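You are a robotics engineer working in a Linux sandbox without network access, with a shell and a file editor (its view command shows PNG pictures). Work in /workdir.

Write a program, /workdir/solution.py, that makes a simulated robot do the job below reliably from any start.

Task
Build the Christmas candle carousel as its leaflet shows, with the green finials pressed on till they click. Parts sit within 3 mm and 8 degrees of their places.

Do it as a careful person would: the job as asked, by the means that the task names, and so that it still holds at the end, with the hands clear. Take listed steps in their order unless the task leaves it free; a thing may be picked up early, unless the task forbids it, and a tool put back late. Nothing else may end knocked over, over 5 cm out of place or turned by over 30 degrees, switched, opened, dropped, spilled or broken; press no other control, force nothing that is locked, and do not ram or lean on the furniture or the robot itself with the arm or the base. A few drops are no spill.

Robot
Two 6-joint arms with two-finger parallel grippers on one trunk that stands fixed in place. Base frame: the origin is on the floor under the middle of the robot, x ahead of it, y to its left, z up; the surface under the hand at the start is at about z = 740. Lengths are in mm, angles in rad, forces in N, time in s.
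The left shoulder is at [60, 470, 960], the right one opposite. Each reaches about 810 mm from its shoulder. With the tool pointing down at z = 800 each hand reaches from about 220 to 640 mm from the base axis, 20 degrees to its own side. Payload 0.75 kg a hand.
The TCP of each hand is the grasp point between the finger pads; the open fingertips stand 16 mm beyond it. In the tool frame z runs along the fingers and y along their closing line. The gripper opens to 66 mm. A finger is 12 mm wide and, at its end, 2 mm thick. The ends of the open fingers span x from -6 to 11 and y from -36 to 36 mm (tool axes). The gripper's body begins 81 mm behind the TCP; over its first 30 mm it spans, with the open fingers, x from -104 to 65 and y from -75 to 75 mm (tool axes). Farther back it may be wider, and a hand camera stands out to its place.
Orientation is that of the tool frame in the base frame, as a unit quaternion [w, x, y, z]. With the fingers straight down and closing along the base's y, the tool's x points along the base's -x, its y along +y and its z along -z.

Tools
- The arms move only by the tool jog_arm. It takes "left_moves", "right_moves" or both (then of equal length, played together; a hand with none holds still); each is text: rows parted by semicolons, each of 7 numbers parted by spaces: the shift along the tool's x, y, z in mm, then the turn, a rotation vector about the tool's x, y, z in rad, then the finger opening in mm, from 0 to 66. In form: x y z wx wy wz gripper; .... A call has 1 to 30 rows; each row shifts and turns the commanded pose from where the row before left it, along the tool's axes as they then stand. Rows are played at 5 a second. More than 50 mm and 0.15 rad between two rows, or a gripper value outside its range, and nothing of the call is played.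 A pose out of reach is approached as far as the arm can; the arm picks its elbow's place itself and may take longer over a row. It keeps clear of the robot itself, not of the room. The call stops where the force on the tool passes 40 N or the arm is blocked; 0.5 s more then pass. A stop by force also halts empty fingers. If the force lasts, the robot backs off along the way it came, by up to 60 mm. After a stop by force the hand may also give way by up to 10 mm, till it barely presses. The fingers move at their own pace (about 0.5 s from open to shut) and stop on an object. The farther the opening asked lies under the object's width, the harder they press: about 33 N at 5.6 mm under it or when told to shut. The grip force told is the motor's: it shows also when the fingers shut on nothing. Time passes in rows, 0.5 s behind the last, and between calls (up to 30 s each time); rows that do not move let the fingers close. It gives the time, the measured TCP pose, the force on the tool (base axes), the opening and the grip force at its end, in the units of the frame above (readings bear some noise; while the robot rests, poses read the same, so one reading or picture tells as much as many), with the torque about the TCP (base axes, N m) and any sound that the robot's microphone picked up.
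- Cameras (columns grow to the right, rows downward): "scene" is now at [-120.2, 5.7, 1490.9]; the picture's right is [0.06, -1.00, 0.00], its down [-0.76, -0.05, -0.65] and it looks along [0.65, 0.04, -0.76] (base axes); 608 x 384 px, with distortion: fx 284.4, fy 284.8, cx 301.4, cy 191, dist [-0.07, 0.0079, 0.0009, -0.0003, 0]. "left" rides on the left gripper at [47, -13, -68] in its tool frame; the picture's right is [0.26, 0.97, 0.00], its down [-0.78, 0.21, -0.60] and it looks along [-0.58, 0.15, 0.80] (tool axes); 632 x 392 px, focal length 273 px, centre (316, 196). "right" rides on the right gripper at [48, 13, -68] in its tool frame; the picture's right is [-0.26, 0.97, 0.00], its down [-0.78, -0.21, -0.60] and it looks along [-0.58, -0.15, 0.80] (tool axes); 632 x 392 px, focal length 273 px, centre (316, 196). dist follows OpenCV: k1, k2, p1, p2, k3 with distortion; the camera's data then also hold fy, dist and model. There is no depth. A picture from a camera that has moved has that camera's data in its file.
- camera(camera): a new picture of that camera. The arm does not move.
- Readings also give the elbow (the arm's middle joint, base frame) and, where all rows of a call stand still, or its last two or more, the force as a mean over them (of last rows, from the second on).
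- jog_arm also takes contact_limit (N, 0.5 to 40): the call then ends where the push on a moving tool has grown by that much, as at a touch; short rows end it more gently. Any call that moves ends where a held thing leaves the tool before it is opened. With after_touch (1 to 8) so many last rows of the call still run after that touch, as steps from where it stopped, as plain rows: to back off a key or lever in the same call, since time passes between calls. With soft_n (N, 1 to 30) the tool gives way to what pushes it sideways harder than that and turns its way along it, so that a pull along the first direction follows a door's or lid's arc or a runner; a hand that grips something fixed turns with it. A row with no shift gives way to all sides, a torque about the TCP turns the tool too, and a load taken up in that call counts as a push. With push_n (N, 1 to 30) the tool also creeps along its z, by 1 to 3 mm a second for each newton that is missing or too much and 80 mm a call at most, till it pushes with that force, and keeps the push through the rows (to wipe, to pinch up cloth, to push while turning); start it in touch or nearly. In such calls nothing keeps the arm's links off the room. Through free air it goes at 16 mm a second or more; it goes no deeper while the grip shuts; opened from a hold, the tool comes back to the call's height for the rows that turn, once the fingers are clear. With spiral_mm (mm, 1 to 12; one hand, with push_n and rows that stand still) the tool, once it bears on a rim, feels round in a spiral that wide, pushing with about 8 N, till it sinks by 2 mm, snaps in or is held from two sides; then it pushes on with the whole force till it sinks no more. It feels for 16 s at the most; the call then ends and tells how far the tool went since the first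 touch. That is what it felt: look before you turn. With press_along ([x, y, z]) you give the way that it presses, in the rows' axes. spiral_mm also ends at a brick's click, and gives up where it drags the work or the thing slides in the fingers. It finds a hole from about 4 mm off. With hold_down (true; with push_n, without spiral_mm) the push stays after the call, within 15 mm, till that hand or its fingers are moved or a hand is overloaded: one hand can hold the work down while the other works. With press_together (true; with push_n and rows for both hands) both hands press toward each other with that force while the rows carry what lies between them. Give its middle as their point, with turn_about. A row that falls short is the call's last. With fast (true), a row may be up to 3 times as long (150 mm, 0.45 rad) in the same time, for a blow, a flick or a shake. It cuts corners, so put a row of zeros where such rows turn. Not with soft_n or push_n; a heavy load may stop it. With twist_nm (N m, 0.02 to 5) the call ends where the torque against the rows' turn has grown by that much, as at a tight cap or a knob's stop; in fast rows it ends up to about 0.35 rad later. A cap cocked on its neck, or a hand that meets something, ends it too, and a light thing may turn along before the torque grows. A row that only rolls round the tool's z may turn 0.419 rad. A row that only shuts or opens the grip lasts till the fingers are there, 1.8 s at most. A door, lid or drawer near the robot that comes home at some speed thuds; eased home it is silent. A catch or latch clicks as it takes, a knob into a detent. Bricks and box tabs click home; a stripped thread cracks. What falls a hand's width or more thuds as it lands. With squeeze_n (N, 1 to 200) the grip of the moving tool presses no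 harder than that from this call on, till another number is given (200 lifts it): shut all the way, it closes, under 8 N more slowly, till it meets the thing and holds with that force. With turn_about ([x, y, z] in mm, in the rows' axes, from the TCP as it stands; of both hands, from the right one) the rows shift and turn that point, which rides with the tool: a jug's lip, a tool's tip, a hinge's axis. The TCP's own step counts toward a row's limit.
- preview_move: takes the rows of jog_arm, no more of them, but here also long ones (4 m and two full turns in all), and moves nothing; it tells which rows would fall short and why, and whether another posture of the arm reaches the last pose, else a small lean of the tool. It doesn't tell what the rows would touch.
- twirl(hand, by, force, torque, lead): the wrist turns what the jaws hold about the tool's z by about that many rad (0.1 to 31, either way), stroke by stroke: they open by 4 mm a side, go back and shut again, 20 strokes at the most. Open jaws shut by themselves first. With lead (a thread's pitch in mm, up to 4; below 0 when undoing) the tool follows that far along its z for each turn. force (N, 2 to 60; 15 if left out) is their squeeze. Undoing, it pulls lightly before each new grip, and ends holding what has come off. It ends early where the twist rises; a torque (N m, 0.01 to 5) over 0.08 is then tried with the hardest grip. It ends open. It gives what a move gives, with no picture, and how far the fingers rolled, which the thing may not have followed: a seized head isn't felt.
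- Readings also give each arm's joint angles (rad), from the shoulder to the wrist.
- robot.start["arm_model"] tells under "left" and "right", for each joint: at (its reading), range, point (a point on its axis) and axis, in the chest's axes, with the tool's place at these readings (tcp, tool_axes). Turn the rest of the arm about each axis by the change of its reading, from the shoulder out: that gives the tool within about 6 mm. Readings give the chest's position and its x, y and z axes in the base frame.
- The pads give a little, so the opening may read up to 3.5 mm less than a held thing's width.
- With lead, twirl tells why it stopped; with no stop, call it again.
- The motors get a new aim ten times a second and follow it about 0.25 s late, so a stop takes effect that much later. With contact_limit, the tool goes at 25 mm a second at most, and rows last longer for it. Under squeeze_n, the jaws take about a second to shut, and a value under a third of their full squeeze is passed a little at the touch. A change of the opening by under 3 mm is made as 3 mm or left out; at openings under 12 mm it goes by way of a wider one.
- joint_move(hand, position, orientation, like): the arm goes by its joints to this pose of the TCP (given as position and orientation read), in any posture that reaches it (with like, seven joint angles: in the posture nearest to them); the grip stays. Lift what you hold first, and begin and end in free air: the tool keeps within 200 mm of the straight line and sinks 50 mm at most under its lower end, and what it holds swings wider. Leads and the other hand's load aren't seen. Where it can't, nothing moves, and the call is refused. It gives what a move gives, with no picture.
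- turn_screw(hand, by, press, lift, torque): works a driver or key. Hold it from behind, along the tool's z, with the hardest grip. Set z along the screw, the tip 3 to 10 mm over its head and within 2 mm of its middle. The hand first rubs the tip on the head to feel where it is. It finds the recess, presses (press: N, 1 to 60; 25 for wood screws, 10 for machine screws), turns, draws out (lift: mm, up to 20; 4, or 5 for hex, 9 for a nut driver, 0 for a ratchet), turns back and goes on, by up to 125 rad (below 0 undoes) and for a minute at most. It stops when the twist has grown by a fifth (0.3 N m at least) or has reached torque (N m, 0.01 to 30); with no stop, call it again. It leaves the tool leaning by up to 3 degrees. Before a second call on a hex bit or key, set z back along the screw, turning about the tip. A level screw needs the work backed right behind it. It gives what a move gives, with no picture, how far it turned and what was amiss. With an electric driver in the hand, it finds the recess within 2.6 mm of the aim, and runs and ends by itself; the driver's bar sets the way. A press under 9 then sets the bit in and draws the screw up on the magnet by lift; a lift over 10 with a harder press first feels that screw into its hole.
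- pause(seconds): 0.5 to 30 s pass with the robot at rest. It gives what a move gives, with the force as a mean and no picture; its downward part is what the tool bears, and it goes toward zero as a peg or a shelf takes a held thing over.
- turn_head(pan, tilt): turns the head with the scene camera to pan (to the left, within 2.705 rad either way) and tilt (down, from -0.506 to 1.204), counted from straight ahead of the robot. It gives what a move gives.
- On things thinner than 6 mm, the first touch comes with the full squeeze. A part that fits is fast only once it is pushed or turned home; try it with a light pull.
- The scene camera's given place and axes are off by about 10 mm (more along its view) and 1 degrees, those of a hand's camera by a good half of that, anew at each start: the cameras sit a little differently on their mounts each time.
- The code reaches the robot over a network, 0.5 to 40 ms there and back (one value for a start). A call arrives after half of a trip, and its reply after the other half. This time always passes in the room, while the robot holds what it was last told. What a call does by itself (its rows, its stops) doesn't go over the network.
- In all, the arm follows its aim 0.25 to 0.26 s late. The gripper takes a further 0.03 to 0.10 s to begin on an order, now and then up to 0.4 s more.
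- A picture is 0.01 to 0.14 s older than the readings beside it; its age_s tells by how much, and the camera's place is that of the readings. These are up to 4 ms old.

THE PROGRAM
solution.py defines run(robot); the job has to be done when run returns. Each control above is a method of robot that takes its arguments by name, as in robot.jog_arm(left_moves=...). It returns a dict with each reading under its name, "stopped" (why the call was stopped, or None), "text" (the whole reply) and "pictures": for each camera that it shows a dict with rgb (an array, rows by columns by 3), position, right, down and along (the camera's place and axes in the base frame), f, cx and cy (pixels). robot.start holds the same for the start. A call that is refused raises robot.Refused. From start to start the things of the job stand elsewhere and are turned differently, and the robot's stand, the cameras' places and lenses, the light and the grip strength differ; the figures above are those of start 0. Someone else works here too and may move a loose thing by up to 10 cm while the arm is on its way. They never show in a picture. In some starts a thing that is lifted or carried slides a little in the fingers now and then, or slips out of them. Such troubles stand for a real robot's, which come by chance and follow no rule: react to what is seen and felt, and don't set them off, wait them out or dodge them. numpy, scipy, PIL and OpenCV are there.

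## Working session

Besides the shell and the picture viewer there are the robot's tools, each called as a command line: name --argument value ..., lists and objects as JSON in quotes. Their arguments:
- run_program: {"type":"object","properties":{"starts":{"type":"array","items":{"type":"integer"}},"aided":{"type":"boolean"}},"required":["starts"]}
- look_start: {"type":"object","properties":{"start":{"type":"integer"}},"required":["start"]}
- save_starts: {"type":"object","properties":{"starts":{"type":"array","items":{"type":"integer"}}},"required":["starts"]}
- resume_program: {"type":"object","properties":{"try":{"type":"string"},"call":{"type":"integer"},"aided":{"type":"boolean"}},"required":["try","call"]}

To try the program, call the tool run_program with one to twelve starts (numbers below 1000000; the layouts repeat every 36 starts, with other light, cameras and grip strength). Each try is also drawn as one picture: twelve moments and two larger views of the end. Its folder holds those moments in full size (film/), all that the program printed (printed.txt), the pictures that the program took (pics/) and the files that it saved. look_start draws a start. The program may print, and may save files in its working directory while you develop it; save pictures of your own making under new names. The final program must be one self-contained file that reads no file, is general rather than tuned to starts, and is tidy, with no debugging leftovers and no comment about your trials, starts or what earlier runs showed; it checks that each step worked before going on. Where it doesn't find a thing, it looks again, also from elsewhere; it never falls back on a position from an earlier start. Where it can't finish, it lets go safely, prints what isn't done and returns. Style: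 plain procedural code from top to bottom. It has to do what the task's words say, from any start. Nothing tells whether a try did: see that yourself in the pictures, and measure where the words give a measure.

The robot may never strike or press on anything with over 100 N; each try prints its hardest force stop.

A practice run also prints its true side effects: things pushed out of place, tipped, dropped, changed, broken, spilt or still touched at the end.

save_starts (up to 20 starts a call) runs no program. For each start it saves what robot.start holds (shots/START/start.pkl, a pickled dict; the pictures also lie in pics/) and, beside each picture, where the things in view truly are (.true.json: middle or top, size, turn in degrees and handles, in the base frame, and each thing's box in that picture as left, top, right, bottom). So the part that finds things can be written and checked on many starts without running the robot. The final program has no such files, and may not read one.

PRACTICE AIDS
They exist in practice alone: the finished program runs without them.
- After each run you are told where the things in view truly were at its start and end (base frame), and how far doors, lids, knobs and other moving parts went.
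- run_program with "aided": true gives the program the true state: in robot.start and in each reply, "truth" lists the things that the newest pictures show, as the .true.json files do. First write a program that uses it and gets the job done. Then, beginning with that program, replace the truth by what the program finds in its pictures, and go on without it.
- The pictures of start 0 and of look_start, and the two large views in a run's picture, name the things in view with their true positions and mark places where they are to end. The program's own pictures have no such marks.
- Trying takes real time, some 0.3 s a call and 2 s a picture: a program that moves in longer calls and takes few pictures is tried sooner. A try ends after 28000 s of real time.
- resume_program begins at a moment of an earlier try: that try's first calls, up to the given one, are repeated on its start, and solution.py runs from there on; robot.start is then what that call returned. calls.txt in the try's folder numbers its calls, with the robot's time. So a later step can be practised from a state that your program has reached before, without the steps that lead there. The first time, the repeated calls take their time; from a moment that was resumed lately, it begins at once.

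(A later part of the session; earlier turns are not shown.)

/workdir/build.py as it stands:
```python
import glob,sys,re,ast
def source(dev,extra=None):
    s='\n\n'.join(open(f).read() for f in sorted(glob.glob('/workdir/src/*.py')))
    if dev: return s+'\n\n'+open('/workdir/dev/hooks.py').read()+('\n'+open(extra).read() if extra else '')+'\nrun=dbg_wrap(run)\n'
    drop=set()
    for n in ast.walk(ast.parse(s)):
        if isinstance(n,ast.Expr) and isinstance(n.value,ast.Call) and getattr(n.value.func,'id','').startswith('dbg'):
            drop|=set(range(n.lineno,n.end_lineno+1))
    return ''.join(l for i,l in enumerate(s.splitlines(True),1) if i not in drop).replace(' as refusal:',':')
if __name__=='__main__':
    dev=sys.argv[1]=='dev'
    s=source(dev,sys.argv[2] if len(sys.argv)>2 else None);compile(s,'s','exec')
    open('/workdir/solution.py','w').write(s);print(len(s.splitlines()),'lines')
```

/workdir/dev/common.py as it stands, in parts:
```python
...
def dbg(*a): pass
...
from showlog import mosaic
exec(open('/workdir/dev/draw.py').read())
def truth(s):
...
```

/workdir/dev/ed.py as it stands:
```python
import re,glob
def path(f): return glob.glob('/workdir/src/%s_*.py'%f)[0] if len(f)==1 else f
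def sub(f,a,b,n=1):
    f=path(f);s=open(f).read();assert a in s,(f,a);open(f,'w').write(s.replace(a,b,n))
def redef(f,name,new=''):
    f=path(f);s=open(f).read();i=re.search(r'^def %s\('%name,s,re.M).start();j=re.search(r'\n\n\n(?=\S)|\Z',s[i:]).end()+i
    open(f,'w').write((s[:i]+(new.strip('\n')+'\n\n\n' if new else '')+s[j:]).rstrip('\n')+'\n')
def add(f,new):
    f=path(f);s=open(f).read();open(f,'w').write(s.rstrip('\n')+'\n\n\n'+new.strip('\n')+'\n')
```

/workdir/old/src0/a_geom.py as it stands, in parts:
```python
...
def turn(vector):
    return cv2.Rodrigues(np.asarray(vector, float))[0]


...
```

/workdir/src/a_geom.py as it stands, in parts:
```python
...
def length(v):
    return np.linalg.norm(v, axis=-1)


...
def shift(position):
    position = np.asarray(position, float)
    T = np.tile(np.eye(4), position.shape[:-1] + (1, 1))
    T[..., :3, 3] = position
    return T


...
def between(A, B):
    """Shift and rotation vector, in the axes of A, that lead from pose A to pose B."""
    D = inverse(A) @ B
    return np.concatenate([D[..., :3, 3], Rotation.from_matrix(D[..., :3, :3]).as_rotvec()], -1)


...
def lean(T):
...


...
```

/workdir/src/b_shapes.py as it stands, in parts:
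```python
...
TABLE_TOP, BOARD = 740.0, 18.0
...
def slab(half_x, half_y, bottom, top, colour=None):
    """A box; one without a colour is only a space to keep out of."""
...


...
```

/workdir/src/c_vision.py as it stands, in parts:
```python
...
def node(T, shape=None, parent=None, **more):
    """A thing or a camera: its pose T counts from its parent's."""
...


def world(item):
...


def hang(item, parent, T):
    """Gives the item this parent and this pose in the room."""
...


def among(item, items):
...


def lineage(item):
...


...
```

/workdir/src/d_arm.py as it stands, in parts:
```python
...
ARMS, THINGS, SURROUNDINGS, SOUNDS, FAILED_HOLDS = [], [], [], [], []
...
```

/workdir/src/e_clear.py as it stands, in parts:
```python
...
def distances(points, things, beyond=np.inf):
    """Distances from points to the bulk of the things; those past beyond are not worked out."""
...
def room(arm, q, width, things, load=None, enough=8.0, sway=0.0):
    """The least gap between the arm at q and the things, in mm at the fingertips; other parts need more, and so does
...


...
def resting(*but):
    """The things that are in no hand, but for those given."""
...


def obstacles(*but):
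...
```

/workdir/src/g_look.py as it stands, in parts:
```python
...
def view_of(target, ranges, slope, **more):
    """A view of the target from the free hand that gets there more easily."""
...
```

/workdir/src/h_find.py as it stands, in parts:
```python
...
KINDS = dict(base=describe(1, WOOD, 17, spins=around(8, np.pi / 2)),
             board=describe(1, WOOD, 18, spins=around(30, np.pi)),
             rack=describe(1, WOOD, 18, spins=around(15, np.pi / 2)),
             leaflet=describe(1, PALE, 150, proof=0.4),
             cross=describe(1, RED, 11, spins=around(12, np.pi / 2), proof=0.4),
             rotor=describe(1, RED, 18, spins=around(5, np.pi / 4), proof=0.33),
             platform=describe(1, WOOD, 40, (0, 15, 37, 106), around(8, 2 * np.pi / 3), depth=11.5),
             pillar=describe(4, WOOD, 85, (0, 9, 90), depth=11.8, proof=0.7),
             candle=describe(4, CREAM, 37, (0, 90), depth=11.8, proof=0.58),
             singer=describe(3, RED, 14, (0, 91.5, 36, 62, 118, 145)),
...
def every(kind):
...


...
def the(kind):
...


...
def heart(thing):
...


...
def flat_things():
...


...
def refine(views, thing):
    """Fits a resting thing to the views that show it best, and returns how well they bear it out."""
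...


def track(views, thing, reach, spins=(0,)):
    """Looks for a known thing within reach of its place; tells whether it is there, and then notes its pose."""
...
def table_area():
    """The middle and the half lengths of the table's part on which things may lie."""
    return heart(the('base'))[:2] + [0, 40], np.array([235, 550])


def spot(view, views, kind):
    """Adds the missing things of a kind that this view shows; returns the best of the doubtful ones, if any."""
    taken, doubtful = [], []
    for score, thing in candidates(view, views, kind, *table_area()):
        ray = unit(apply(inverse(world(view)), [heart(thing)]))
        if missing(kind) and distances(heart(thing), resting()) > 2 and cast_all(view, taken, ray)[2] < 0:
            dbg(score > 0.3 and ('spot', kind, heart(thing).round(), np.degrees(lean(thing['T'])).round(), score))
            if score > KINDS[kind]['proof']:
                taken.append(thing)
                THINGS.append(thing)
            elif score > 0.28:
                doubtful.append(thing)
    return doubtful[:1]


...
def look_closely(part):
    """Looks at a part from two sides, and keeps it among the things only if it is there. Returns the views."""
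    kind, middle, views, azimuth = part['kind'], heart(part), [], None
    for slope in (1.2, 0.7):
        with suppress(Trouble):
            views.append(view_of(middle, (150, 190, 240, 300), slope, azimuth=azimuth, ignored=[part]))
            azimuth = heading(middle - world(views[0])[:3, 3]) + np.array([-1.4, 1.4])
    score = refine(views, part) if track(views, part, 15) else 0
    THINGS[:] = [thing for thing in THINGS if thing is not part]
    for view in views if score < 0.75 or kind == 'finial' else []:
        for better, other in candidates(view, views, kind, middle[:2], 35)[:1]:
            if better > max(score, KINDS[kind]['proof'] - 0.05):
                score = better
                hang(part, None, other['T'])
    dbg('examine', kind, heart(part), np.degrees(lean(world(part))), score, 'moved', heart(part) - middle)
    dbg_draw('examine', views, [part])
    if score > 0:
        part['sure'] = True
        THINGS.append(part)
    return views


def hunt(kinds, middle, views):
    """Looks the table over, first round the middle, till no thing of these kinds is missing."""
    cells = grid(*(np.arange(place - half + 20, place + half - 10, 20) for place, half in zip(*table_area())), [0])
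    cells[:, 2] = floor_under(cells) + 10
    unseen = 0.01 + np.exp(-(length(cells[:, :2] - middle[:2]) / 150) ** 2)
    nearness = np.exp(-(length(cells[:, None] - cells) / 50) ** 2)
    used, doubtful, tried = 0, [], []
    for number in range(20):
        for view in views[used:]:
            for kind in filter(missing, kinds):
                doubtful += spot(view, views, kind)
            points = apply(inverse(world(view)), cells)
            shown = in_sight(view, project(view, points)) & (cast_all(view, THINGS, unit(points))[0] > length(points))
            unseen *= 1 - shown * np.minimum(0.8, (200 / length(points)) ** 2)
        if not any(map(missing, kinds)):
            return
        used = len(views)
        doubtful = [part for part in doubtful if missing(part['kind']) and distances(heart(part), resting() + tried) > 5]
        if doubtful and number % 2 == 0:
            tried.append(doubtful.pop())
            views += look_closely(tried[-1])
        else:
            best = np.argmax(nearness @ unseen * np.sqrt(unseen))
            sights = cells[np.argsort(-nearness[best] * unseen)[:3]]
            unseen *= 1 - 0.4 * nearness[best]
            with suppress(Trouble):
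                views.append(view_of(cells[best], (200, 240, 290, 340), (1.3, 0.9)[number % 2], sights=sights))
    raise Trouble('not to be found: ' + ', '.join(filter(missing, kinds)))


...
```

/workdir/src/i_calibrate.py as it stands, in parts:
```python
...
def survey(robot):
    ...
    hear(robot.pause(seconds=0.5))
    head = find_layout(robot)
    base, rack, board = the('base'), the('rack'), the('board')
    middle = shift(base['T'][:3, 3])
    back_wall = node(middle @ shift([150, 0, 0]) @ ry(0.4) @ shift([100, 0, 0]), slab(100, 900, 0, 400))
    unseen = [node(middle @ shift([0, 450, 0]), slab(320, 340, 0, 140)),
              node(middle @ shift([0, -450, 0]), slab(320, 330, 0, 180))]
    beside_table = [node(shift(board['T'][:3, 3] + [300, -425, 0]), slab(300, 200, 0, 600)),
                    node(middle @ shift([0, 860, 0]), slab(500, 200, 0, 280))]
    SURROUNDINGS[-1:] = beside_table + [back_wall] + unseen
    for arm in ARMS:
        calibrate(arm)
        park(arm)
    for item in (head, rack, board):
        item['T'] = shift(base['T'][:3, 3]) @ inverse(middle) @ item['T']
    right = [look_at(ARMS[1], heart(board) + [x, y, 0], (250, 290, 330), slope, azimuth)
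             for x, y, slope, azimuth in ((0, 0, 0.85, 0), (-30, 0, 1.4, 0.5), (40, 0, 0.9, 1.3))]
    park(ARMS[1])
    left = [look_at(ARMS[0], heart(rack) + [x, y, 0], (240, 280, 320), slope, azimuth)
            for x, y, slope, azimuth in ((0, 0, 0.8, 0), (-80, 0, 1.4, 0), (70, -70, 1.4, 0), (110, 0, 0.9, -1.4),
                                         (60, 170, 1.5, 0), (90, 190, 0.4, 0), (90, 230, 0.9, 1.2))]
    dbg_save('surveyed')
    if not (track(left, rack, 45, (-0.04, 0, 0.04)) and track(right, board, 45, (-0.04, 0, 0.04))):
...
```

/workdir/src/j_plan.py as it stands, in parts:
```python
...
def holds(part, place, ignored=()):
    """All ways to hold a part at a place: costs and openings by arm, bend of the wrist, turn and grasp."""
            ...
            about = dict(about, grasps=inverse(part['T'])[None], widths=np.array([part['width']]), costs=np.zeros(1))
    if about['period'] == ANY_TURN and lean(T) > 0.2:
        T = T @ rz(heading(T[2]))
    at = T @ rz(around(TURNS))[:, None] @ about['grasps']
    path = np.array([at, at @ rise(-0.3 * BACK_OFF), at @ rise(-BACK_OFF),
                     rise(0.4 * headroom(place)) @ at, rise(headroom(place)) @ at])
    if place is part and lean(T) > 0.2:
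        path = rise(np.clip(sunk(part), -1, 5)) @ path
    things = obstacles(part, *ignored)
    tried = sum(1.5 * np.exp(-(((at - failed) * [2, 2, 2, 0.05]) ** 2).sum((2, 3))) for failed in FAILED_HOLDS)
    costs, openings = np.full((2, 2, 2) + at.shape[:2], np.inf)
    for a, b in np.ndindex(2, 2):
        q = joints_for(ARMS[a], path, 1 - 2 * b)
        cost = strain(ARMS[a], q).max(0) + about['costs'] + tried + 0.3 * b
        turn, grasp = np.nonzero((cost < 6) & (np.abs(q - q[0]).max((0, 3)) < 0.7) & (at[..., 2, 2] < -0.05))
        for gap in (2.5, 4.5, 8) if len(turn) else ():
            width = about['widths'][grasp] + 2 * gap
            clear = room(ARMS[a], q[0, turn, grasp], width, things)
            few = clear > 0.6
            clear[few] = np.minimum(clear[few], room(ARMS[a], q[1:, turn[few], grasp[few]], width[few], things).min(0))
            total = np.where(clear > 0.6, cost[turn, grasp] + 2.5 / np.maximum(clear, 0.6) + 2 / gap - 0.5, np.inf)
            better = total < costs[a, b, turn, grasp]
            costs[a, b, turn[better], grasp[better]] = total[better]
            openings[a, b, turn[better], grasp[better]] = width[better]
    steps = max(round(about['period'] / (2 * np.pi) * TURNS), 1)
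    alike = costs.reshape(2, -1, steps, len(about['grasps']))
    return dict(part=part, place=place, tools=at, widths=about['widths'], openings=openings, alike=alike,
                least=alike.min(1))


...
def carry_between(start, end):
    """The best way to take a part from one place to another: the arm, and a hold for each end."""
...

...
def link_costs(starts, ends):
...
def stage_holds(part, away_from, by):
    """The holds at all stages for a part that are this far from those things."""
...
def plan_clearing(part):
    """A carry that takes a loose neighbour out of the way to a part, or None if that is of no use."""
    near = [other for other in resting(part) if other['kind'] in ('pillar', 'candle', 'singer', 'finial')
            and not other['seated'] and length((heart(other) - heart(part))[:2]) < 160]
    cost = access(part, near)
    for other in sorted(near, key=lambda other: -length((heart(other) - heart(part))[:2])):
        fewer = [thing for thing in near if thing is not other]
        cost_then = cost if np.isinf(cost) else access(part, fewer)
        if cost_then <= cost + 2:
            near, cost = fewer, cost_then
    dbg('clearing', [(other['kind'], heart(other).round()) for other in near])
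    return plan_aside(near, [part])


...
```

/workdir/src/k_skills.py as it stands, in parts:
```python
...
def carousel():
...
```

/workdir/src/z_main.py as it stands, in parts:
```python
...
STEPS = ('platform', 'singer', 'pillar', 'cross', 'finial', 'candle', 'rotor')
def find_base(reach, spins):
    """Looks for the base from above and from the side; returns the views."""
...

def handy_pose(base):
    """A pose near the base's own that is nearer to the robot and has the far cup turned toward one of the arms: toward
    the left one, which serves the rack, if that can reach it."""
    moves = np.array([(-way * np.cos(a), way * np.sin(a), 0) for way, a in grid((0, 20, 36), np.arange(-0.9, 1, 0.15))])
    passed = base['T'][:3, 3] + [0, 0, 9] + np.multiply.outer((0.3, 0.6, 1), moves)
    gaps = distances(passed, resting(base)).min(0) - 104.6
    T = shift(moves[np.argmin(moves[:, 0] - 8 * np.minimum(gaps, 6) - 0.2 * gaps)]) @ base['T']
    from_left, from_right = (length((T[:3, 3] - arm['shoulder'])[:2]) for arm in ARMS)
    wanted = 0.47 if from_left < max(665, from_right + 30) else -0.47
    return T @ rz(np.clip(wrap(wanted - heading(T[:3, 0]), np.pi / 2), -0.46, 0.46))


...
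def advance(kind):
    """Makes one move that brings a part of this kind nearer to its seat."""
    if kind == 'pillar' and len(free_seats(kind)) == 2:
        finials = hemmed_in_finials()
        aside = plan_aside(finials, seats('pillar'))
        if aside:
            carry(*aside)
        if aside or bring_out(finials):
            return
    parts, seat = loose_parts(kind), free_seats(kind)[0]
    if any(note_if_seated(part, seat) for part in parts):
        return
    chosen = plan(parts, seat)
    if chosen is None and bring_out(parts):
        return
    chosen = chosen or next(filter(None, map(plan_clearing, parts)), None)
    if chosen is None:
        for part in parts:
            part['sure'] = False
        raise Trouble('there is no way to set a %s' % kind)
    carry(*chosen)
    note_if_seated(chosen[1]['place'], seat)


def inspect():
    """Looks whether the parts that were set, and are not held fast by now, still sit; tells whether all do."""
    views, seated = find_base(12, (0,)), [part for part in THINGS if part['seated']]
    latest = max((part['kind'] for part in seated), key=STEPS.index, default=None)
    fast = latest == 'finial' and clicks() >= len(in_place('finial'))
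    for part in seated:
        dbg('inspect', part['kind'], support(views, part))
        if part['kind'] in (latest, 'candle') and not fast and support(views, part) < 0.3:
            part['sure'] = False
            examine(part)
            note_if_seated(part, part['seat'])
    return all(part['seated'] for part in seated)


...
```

```bash
cd /workdir && rm -rf old/src_029 && cp -r src old/src_029 && grep -h "examine candle\|examine pillar" runs/02[4-9]_*/log.txt | awk '{print}' | cut -c1-130 | head -60; cat dev/hooks.py | head -70
```

```text
[c708 v45] examine candle [527.6  223.73 782.71] 0.47 0.66 moved [-0.26  0.4   0.85]
[c716 v47] examine candle [527.4  331.92 782.54] 0.78 0.65 moved [0.   0.46 0.73]
[c886 v113] examine candle [530.95 -30.25 796.08] 0.59 0.79 moved [ 1.76  0.04 -0.84]
[c1001 v155] examine pillar [561.96  42.87 767.3 ] 89.38 0.51 moved [ 11.48  27.34 -74.51]
[c1008 v157] examine pillar [516.89 105.32 763.49] 93.23 0.50 moved [-12.19  -5.24 -81.29]
[c1121 v189] examine pillar [448.    10.55 777.62] 83.19 0.37 moved [ -3.    27.19 -70.26]
[c1133 v356] examine candle [483.05  37.08 796.63] 0.22 0.56 moved [ 0.5  -0.5   0.04]
[c943 v278] examine candle [475.87 236.81 791.57] 2.27 0.32 moved [-3.03  1.14  9.35]
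[c950 v280] examine candle [446.9   94.22 752.44] 87.52 0.37 moved [ 23.85  -8.17 -15.33]
[c956 v282] examine candle [623.69  66.53 752.07] 89.30 0.43 moved [ 9.15 -6.02  6.32]
[c968 v285] examine candle [ 628.69 -106.52  740.24] 89.99 0.82 moved [ 3.6   9.32 -3.47]
[c1019 v299] examine candle [ 627.9  -107.56  740.78] 90.15 0.51 moved [-0.79 -1.04  0.53]
[c1036 v303] examine candle [ 627.89 -110.33  740.73] 90.10 0.49 moved [-0.01 -2.77 -0.05]
[c1053 v307] examine candle [632.68 -98.63 746.47] 86.89 0.50 moved [ 4.79 11.69  5.74]
[c1070 v311] examine candle [632.47 -94.84 746.24] 87.32 0.50 moved [-0.21  3.8  -0.23]
[c1087 v315] examine candle [626.87 -60.61 741.06] 90.45 0.55 moved [-5.6  34.23 -5.18]
[c808 v240] examine candle [478.92 281.63 790.07] 1.35 0.25 moved [0.46 0.37 8.92]
[c817 v233] examine candle [531.22 131.92 759.81] 89.59 0.48 moved [ 40.23 -31.76 -23.02]
[c1044 v337] examine candle [513.79 132.28 761.39] 88.99 0.48 moved [-17.43   0.36   1.59]
[c1060 v341] examine candle [514.22 113.09 744.06] 91.88 0.42 moved [  0.43 -19.19 -17.33]
[c1068 v343] examine candle [340.46  -4.6  741.49] 97.93 0.53 moved [42.06 26.69 -3.72]
[c1095 v347] examine candle [347.59 -26.58 740.39] 96.93 0.61 moved [42.   -1.41 -0.79]
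[c1112 v351] examine candle [359.33 -50.68 738.8 ] 94.83 0.62 moved [ 11.75 -24.1   -1.59]
[c1135 v355] examine candle [370.65 -63.01 738.73] 97.41 0.62 moved [39.65 15.76 -0.65]
[c845 v249] examine candle [535.95 228.71 781.93] 0.26 0.60 moved [0.31 0.12 0.11]
[c1118 v356] examine candle [535.4  282.6  782.16] 0.71 0.64 moved [0.14 0.   0.38]
[c748 v214] examine candle [459.11 326.58 790.15] 2.94 0.29 moved [ 0.08 -1.95  7.64]
[c357 v103] examine pillar [563.81 441.13 755.36] 86.29 0.62 moved [ 18.03   1.17 -74.59]
[c506 v150] examine pillar [531.23 428.48 759.61] 95.26 0.35 moved [-32.29 -12.65   4.09]
[c533 v159] examine pillar [636.66 364.19 746.42] 90.12 0.93 moved [ 0.66  0.45 -2.24]
[c824 v225] examine candle [478.22 275.62 783.16] 0.45 0.45 moved [0.29 0.18 1.18]
[c830 v227] examine candle [478.05 385.07 782.16] 0.15 0.48 moved [1.27 0.88 0.13]
[c836 v229] examine candle [477.4  438.68 782.85] 0.33 0.69 moved [0.73 0.08 1.16]
[c508 v132] examine pillar [478.   271.75 830.19] 12.09 0.74 moved [-13.63   9.67   0.9 ]
[c1026 v264] examine candle [490.75  33.91 795.51] 0.65 0.69 moved [-0.53  0.57 -1.01]
[c997 v265] examine candle [552.3  -35.74 795.97] 0.08 0.78 moved [-0.1   0.5  -0.67]
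[c1183 v318] examine candle [578.95  39.49 795.83] 0.65 0.81 moved [ 0.08 -0.35 -0.39]
[c1068 v253] examine candle [427.69 273.17 781.66] 0.40 0.85 moved [-0.54  0.59  0.85]
[c1037 v285] examine candle [486.77  20.77 796.1 ] 0.09 0.89 moved [-0.49  1.31  0.18]
[c1038 v287] examine candle [469.42  37.63 796.29] 0.73 0.71 moved [-0.98  0.63  0.19]
[c1052 v294] examine candle [492.63  18.17 795.53] 1.19 0.89 moved [ 0.77 -2.06 -0.51]
[c1101 v308] examine candle [492.83  17.76 795.38] 1.07 0.88 moved [ 0.04 -1.63 -0.48]
[c1083 v289] examine candle [533.83  27.33 796.02] 0.51 0.75 moved [ 0.07  0.57 -0.2 ]
[c1205 v336] examine candle [528.67  -2.3  795.85] 0.11 0.71 moved [ 0.49  0.   -0.15]
[c1214 v338] examine candle [410.13  40.58 795.8 ] 0.13 0.91 moved [ 0.46  0.34 -0.39]
[c1106 v296] examine candle [497.86   8.98 796.29] 0.54 0.74 moved [-1.11 -0.55 -0.01]
[c876 v223] examine candle [426.93 180.95 781.65] 0.57 0.77 moved [0.17 2.36 0.23]
[c1097 v312] examine candle [471.65  52.61 796.29] 0.19 0.90 moved [-0.05 -0.13  0.07]
[c1072 v288] examine candle [524.6   48.88 795.94] 0.21 0.89 moved [ 0.03 -0.11  0.08]
[c1133 v286] examine candle [537.67 -18.47 798.06] 0.18 0.84 moved [ 0.48 -0.12  1.57]
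[c879 v233] examine candle [535.59 175.73 781.66] 0.49 0.86 moved [-0.32 -0.09  0.51]
[c439 v112] examine pillar [508.62 271.9  830.09] 0.29 0.90 moved [ 0.07  0.18 -0.17]
[c1063 v292] examine candle [488.01 -23.05 795.54] 0.25 0.93 moved [-0.67 -0.12 -0.69]
[c910 v229] examine candle [429.56 138.1  793.67] 0.64 0.64 moved [-8.23  7.33  0.36]
[c978 v248] examine candle [525.18 183.72 782.27] 0.17 0.70 moved [-7.32  3.37  0.68]
[c1042 v265] examine candle [525.82 237.99 782.12] 0.31 0.67 moved [-4.68  2.57  0.44]
[c1177 v309] examine candle [463.04  44.56 795.89] 0.19 0.81 moved [-0.79  0.53  0.12]
[c1086 v286] examine candle [486.19  25.36 796.32] 0.22 0.85 moved [-0.66 -0.36 -0.04]
[c1127 v326] examine candle [316.9  -27.89 795.86] 0.06 0.92 moved [-0.03  0.77 -0.23]
[c1158 v315] examine candle [319.83 -39.34 796.01] 0.02 0.91 moved [ 0.36 -0.08 -0.7 ]
import pickle,traceback,time,os
np.set_printoptions(precision=2,suppress=True,linewidth=220)
DBG=dict(log=[],views=[],draws=[],calls=0,t=0,states=[],moves=[])
def dbg(*a):
    if not a or a[0] is None or a[0] is False or a[0] is np.False_: return
    if len(a)==1 and isinstance(a[0],tuple): a=a[0]
    DBG['log'].append('[c%d v%d] '%(DBG['calls'],len(DBG['views'])-1)+' '.join('%.2f'%x if isinstance(x,(float,np.floating)) else str(x) for x in a))
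def dbg_view(view,rgb,arm):
    view['id']=len(DBG['views'])
    DBG['views'].append(dict(jpg=cv2.imencode('.jpg',np.clip(rgb+.5,0,255).astype(np.uint8),[cv2.IMWRITE_JPEG_QUALITY,94,cv2.IMWRITE_JPEG_SAMPLING_FACTOR,cv2.IMWRITE_JPEG_SAMPLING_FACTOR_444])[1],f=view['f'],centre=view['centre'],T=world(view),arm=arm and arm['name'],q=arm and arm['q'],width=arm and arm['width'],mount=arm and arm['mount'],command=arm and arm['command'],call=DBG['calls']))
def dbg_draw(tag,views,things):
    DBG['draws'].append(dict(tag=tag,views=[(v['id'],world(v)) for v in views],things=[(t.get('kind'),world(t)) for t in things],scene=[(t['kind'],world(t)) for t in THINGS if not any(t is o for o in things)]))
def dbg_state():
    return pickle.dumps(([{k:v for k,v in a.items() if k!='robot'} for a in ARMS],THINGS,SURROUNDINGS))
def dbg_save(tag):
    DBG['states'].append((tag,DBG['calls'],dbg_state()));dbg('SAVE',tag)
class DbgRobot:
    def __init__(s,r): s.r=r;s.start=r.start;s.Refused=r.Refused
    def __getattr__(s,n):
        def f(**k):
            DBG['calls']+=1
            DBG['moves'].append(('refused',k,{}))
            r=getattr(s.r,n)(**k);DBG['moves'].pop()
            if 'time' in r: DBG['t']=r['time']
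            DBG['moves'].append((n,k,{a:b for a,b in r.items() if a!='pictures'}))
            return r
        return f
def dbg_wrap(run):
    def f(robot):
        t0=time.time()
        try: run(DbgRobot(robot))
        except Exception: dbg(traceback.format_exc());print(traceback.format_exc().splitlines()[-1])
        dbg('END calls',DBG['calls'],'robot s',DBG['t'],'real',time.time()-t0,'cpu',time.process_time());print(DBG['log'][-1])
        dbg_save('end')
        open('log.txt','w').write('\n'.join(DBG['log'])+'\n');pickle.dump(DBG,open('log.pkl','wb'))
    return f
```

```bash
cd /workdir && cat > /tmp/e4.py <<'EOF'
import sys;sys.path.insert(0,'/workdir/dev')
from ed import *
# 1 closing sweep
sub('j',"""    things = obstacles(part, *ignored)
""","""    things, neighbours = obstacles(part, *ignored), resting(*lineage(part), *ignored, *flat_things())
""")
sub('j',"""            few = clear > 0.6
            clear[few] = np.minimum(clear[few], room(ARMS[a], q[1:, turn[few], grasp[few]], width[few], things).min(0))
""","""            few = clear > 0.6
            way = q[:, turn[few], grasp[few]]
            clear[few] = np.minimum(clear[few], room(ARMS[a], way[1:], width[few], things).min(0))
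            if part['kind'] == 'lump':
                clear[few] *= room(ARMS[a], way[0], width[few] / 2 + 8, neighbours) > 0
""")
# 2 fence
sub('i',"""                    node(middle @ shift([0, 860, 0]), slab(500, 200, 0, 280))]
""","""                    node(middle @ shift([0, -700, 0]), slab(500, 200, 0, 110)),
                    node(middle @ shift([0, 860, 0]), slab(500, 200, 0, 280))]
""")
sub('i',"""    for item in (head, rack, board):
""","""    base['home'] = node(base['T'])
    for item in (head, rack, board, *beside_table):
""")
# 5 area
sub('h',"""    return heart(the('base'))[:2] + [0, 40], np.array([235, 550])
""","""    return the('base')['home']['T'][:2, 3] + [0, 70], np.array([230, 520])
""")
# 6 stances
sub('h',"(0, 9, 90), depth","(0, 9, 50, 72, 90), depth")
sub('h',"CREAM, 37, (0, 90)","CREAM, 37, (0, 70, 90)")
# 4 hunts
sub('h',"""            elif score > 0.28:
                doubtful.append(thing)
""","""            elif score > max(0.6 * KINDS[kind]['proof'], 0.28):
                doubtful.append(dict(thing, promise=score))
""")
sub('h',"""    score = refine(views, part) if track(views, part, 15) else 0
    THINGS[:]""","""    score = refine(views, part) if track(views, part, 15) else 0
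    proof = KINDS[kind]['proof'] - 0.05
    needed = 0 if among(part, THINGS) else proof
    THINGS[:]""")
sub('h',"max(score, KINDS[kind]['proof'] - 0.05):","max(score, proof):")
sub('h',"""    if score > 0:
        part['sure']""","""    if score > needed:
        part['sure']""")
sub('h',"""        if doubtful and number % 2 == 0:
""","""        if doubtful and number % 2 == 0:
            doubtful.sort(key=lambda part: part['promise'] - length(heart(part) - middle) / 1500)
""")
# 7 clearing
redef('j','plan_aside','''
def plan_aside(parts, away_from, by=100):
    """The easiest carry of one of the parts to a stage so far away from those things, or None."""
    starts = [holds(part, part) for part in parts]
    pairs = [(start, end) for start in starts for end in stage_holds(start['part'], away_from, by)
             if length(world(end['place'])[:2, 3] - heart(start['part'])[:2]) > 45]
    costs = [link_costs([start], [end]).min() + lean(world(end['place'])) for start, end in pairs]
    return carry_between(*pairs[np.argmin(costs)]) if np.isfinite(min(costs, default=np.inf)) else None
''')
sub('j',"return plan_aside(near, [part])","return plan_aside(near, [part], 160) or plan_aside(near, [part])")
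# 3 boards
sub('z','''def handy_pose(base):''','''def find_board(flat):
    """If a part by this board is in doubt, looks whether the board was pushed; then all parts by it are in doubt."""
    near = [part for part in resting(*carousel()) if part['kind'] in STEPS and distances(heart(part), [flat]) < 100]
    if all(part['sure'] for part in near):
        return
    for part in near:
        if distances(heart(part) * [1, 1, 0] + [0, 0, TABLE_TOP], [flat]) < 1:
            hang(part, flat, world(part))
    before = flat['T']
    views = [view_of(heart(flat), (270, 310, 360, 420), slope, ignored=near) for slope in (1.3, 0.8)]
    if not track(views, flat, 45, (-0.1, -0.05, 0, 0.05, 0.1)):
        track(views, flat, 120, np.arange(-0.5, 0.6, 0.1))
    dbg('board moved', flat['kind'], between(before, flat['T']))
    if length(between(before, flat['T']) * [1, 1, 0, 0, 0, 100]) < 3:
        flat['T'] = before
    else:
        for part in near:
            part['sure'] = False


def handy_pose(base):''')
sub('z','''    views, seated = find_base(12, (0,)), [part''','''    for flat in every('rack') + every('board'):
        with suppress(Trouble):
            find_board(flat)
    views, seated = find_base(12, (0,)), [part''')
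EOF
python3 /tmp/e4.py && python3 build.py dev && cat dev/t_mc.py && cat dev/common.py && cat dev/resume.py
```

```text
2246 lines
# t_mc.py first last [v]: plans whole jobs on scattered layouts without vision
import common
from common import *
G=vars(common)
RUNS=['25_%d'%s for s in range(100,112)]+['26_%d'%s for s in range(112,124)]
if not os.path.exists('/workdir/tmp/mc.pkl'):
    S=[];P=dict(singer=[],finial=[])
    for r in RUNS:
        D=load(r);restore('found');S.append([s for s in D['states'] if s[0]=='found'][0])
        for k in P: P[k]+=[shift(-the('rack')['T'][:3,3])@world(t) for t in every(k)]
    pickle.dump((S,P),open('/workdir/tmp/mc.pkl','wb'))
S,P=pickle.load(open('/workdir/tmp/mc.pkl','rb'))
EV=[]
def goto(arm,q,what):
    if route(arm,q) is None: EV.append('NOROUTE '+what);raise Trouble('no route '+what)
    arm['q']=q
def s_carry(arm,take,put):
    part=take['place'];FAILED_HOLDS.append(take['tool'])
    for a in ARMS: a['q']=PARKED.copy();a['trim']=np.eye(4)
    keep=part['parent'],part['T']
    try:
        arm['width']=take['opening'];goto(arm,joints_for(arm,take['tool']@rise(-BACK_OFF),take['bent']),'to '+part['kind'])
        part.setdefault('home',node(world(part),gates=[]))
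        hang(part,node(take['tool']),world(part));arm['held']=part;arm['width']=part['width']=take['width']
        arm['q']=joints_for(arm,rise(headroom(part))@take['tool'],take['bent']);FAILED_HOLDS[-1]=put['tool']
        goto(arm,joints_for(arm,rise(headroom(put['place']))@put['tool'],put['bent']),'with '+part['kind'])
    except Trouble:
        part['parent'],part['T']=keep;arm['held']=None;raise
    hang(part,put['place']['parent'],put['tool']@part['T']);arm['held']=None;FAILED_HOLDS.pop();part['sure']=True
    if not put['place']['gates']: EV.append('stage-'+part['kind'])
def s_drag(arm,hold,motion):
    t=hold['place']['parent'];hang(t,None,motion@world(t))
    if t['kind']!='base': EV.append('drag-'+t['kind'])
def s_rescue(arm,take,put):
    t=take['place']['parent'];T=put['tool']@inverse(take['tool'])@world(t);m=apply(T,t['shape']['middle'])
    R=rz(np.random.rand()*6.28)@ry(KINDS[t['kind']]['tilts'][1]);hang(t,None,standing_on(t['kind'],shift(m-apply(R,t['shape']['middle']))@R,floor_under(m)));t['rescues']+=1;EV.append('rescue-'+t['kind'])
def s_loose(kind):
    for p in every(kind): p['sure']=True
    return [p for p in every(kind) if not p['seated']]
G.update(carry=s_carry,drag=s_drag,rescue=s_rescue,loose_parts=s_loose,find_base=lambda *a:None)
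def layout(seed):
    rng=np.random.default_rng(seed);common.D=dict(states=[S[seed%len(S)]]);restore(0);FAILED_HOLDS.clear();EV.clear()
    THINGS[:]=[t for t in THINGS if t['kind'] not in P];c=the('rack')['T'][:3,3]
    for k in P:
        while len(every(k))<KINDS[k]['count']:
            T=P[k][rng.integers(len(P[k]))].copy();m=apply(T,SHAPES[k]['middle']);out=np.abs(m[:2]).max()>107
            if rng.random()<.5: M=np.diag([1,-1,1,1.]);T=M@T@M
            if out and rng.random()<.3: T=rz(rng.integers(4)*np.pi/2)@T
            m=apply(T,SHAPES[k]['middle']);j=rng.normal(0,15,3)*[1,1,0]
            if out: j[np.abs(m[:2]).argmax()]=0
            T=shift(c+j)@T;t=make_thing(k,T);b=balls_of(t['shape']);pts=apply(T,b[:,:3])
            if (np.abs(m+j)[:2].max()>107)!=out or np.abs(m+j)[:2].min()>107 and abs(lean(T)-1.6)>.3: continue
            if (distances(pts,[o for o in THINGS if o['kind']!='rack']+SURROUNDINGS[1:])-b[:,3]).min()<1 or (distances(pts,every('rack'))-b[:,3]).min()<-3: continue
            THINGS.append(t)
def job():
    bad=0
    turn_base()
    for n in range(60):
        if not undone(): return 'ok'
        try: advance(undone()[0])
        except Trouble as e:
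            bad+=1
            if 'no way to' in str(e) or bad>6: return 'FAIL %s %s'%(e,[((heart(p)-the('rack')['T'][:3,3]).round(),round(np.degrees(lean(world(p)))),round(np.degrees(heading(world(p)[:3,2])))) for p in s_loose(undone()[0])])
    return 'FAIL endless'
if __name__=='__main__':
    if len(sys.argv)>3: G['dbg']=lambda *a: a and a[0] is not None and a[0] is not False and a[0] is not np.False_ and print('   ',*a)
    for seed in range(int(sys.argv[1]),int(sys.argv[2])):
        t0=time.time();layout(seed);r=job();print(seed,RUNS[seed%24],r,' '.join(EV),'%.0fs'%(time.time()-t0),flush=True)
import sys,pickle,glob,os,time,json
sys.path.insert(0,'/workdir/tmp');sys.path.insert(0,'/workdir')
def dbg(*a): pass
dbg_view=dbg_draw=dbg_save=dbg
for f in sorted(glob.glob('/workdir/src/*.py')): exec(compile(open(f).read(),f,'exec'))
np.set_printoptions(precision=2,suppress=True,linewidth=200)
from showlog import mosaic
exec(open('/workdir/dev/draw.py').read())
def truth(s):
    seen={}
    for f in glob.glob(f'/workdir/shots/{s%36}/pics/*.true.json'):
        for t in json.load(open(f))['things']: seen[t['name'],tuple(t['centre'])]=t
    return list(seen.values())
def rundir(r):
    if '_' not in str(r): return sorted(glob.glob(f'/workdir/runs/*_start{r}'))[-1]
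    a,b=r.split('_');return glob.glob(f'/workdir/runs/{int(a):03d}_*start{b}')[0]
def load(r):
    global D
    D=pickle.load(open(rundir(r)+'/log.pkl','rb'));return D
def restore(k=-1):
    if isinstance(k,str): k=[i for i,s in enumerate(D['states']) if s[0].startswith(k)][-1]
    a,t,s=pickle.loads(D['states'][k][2]);ARMS[:]=a;THINGS[:]=t;SURROUNDINGS[:]=s
    for t in THINGS: t['shape']=SHAPES[t['kind']];t.setdefault('rescues',0);t.setdefault('presses',0)
def getview(i,T=None):
    d=D['views'][i];rgb=cv2.imdecode(d['jpg'],1)
    if d['arm'] is None: v=make_view(rgb,d['f'],d['centre'],d['T'] if T is None else T)
    else:
        if isinstance(T,str): T=tool_at(ARMS[d['arm']=='right'],d['q'])@d['mount']
        tool=node((d['T'] if T is None else T)@inverse(d['mount']),finger_shape(d['width']))
        v=make_view(rgb,d['f'],d['centre'],d['mount'],tool);v['free']&=~covered_by(v,[dict(tool,shape=finger_shape(d['width'],.9))],3)
    v['rgb']=rgb;v['id']=i;return v
# resume.py RUN TAG 'code'  -> builds solution.py that restores the state and runs code
from common import *
import base64,zlib,subprocess
D=load(sys.argv[1]);tag,call,state=[s for s in D['states'] if s[0]==sys.argv[2]][-1]
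code=sys.argv[3] if len(sys.argv)>3 else 'build(robot)'
open('/workdir/tmp/x_resume.py','w').write(f'''
import base64,zlib
def run(robot):
    a,t,s=pickle.loads(zlib.decompress(base64.b64decode({base64.b64encode(zlib.compress(state))!r})))
    ARMS[:]=a;THINGS[:]=t;SURROUNDINGS[:]=s
    for x in THINGS: x['shape']=SHAPES[x['kind']];x.setdefault('rescues',0);x.setdefault('presses',0)
    for x in ARMS:
        x['robot']=robot
        for k,v in make_arm(robot,x['name'],x['side']).items(): x.setdefault(k,v)
    SOUNDS[:]=['snap']*sum(x['seated'] and x['presses']>0 for x in every('finial'))
    DBG['calls']={call}
    {code}
''')
subprocess.run(['python3','/workdir/build.py','dev','/workdir/tmp/x_resume.py']);print(rundir(sys.argv[1]),'call',call)
```

```bash
cd /workdir && export OMP_NUM_THREADS=1 && python3 - <<'EOF'
import sys;sys.path.insert(0,'dev')
from ed import *
sub('/workdir/dev/common.py',"t.setdefault('presses',0)\n","t.setdefault('presses',0)\n    for t in every('base'): t.setdefault('home',node(t['T']))\n")
sub('/workdir/dev/resume.py',"    for x in ARMS:\n","    the('base').setdefault('home',node(the('base')['T']))\n    for x in ARMS:\n")
EOF
(python3 dev/mock.py 21_16 fast 2>&1 | tail -3) & (cd dev; python3 t_mc.py 237 238; python3 t_mc.py 213 214;  python3 t_mc.py 250 252); wait
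```

```text
237 26_121 ok stage-candle stage-candle rescue-finial stage-finial 112s
213 26_121 FAIL there is no way to set a finial [(array([ 122., -145.,   10.]), 98, -149)] stage-singer 100s
[c821 v237] END calls 821 robot s 935.80 real 219.71 cpu 217.69
250 25_110 ok rescue-singer rescue-finial 110s
251 25_111 ok  49s
```

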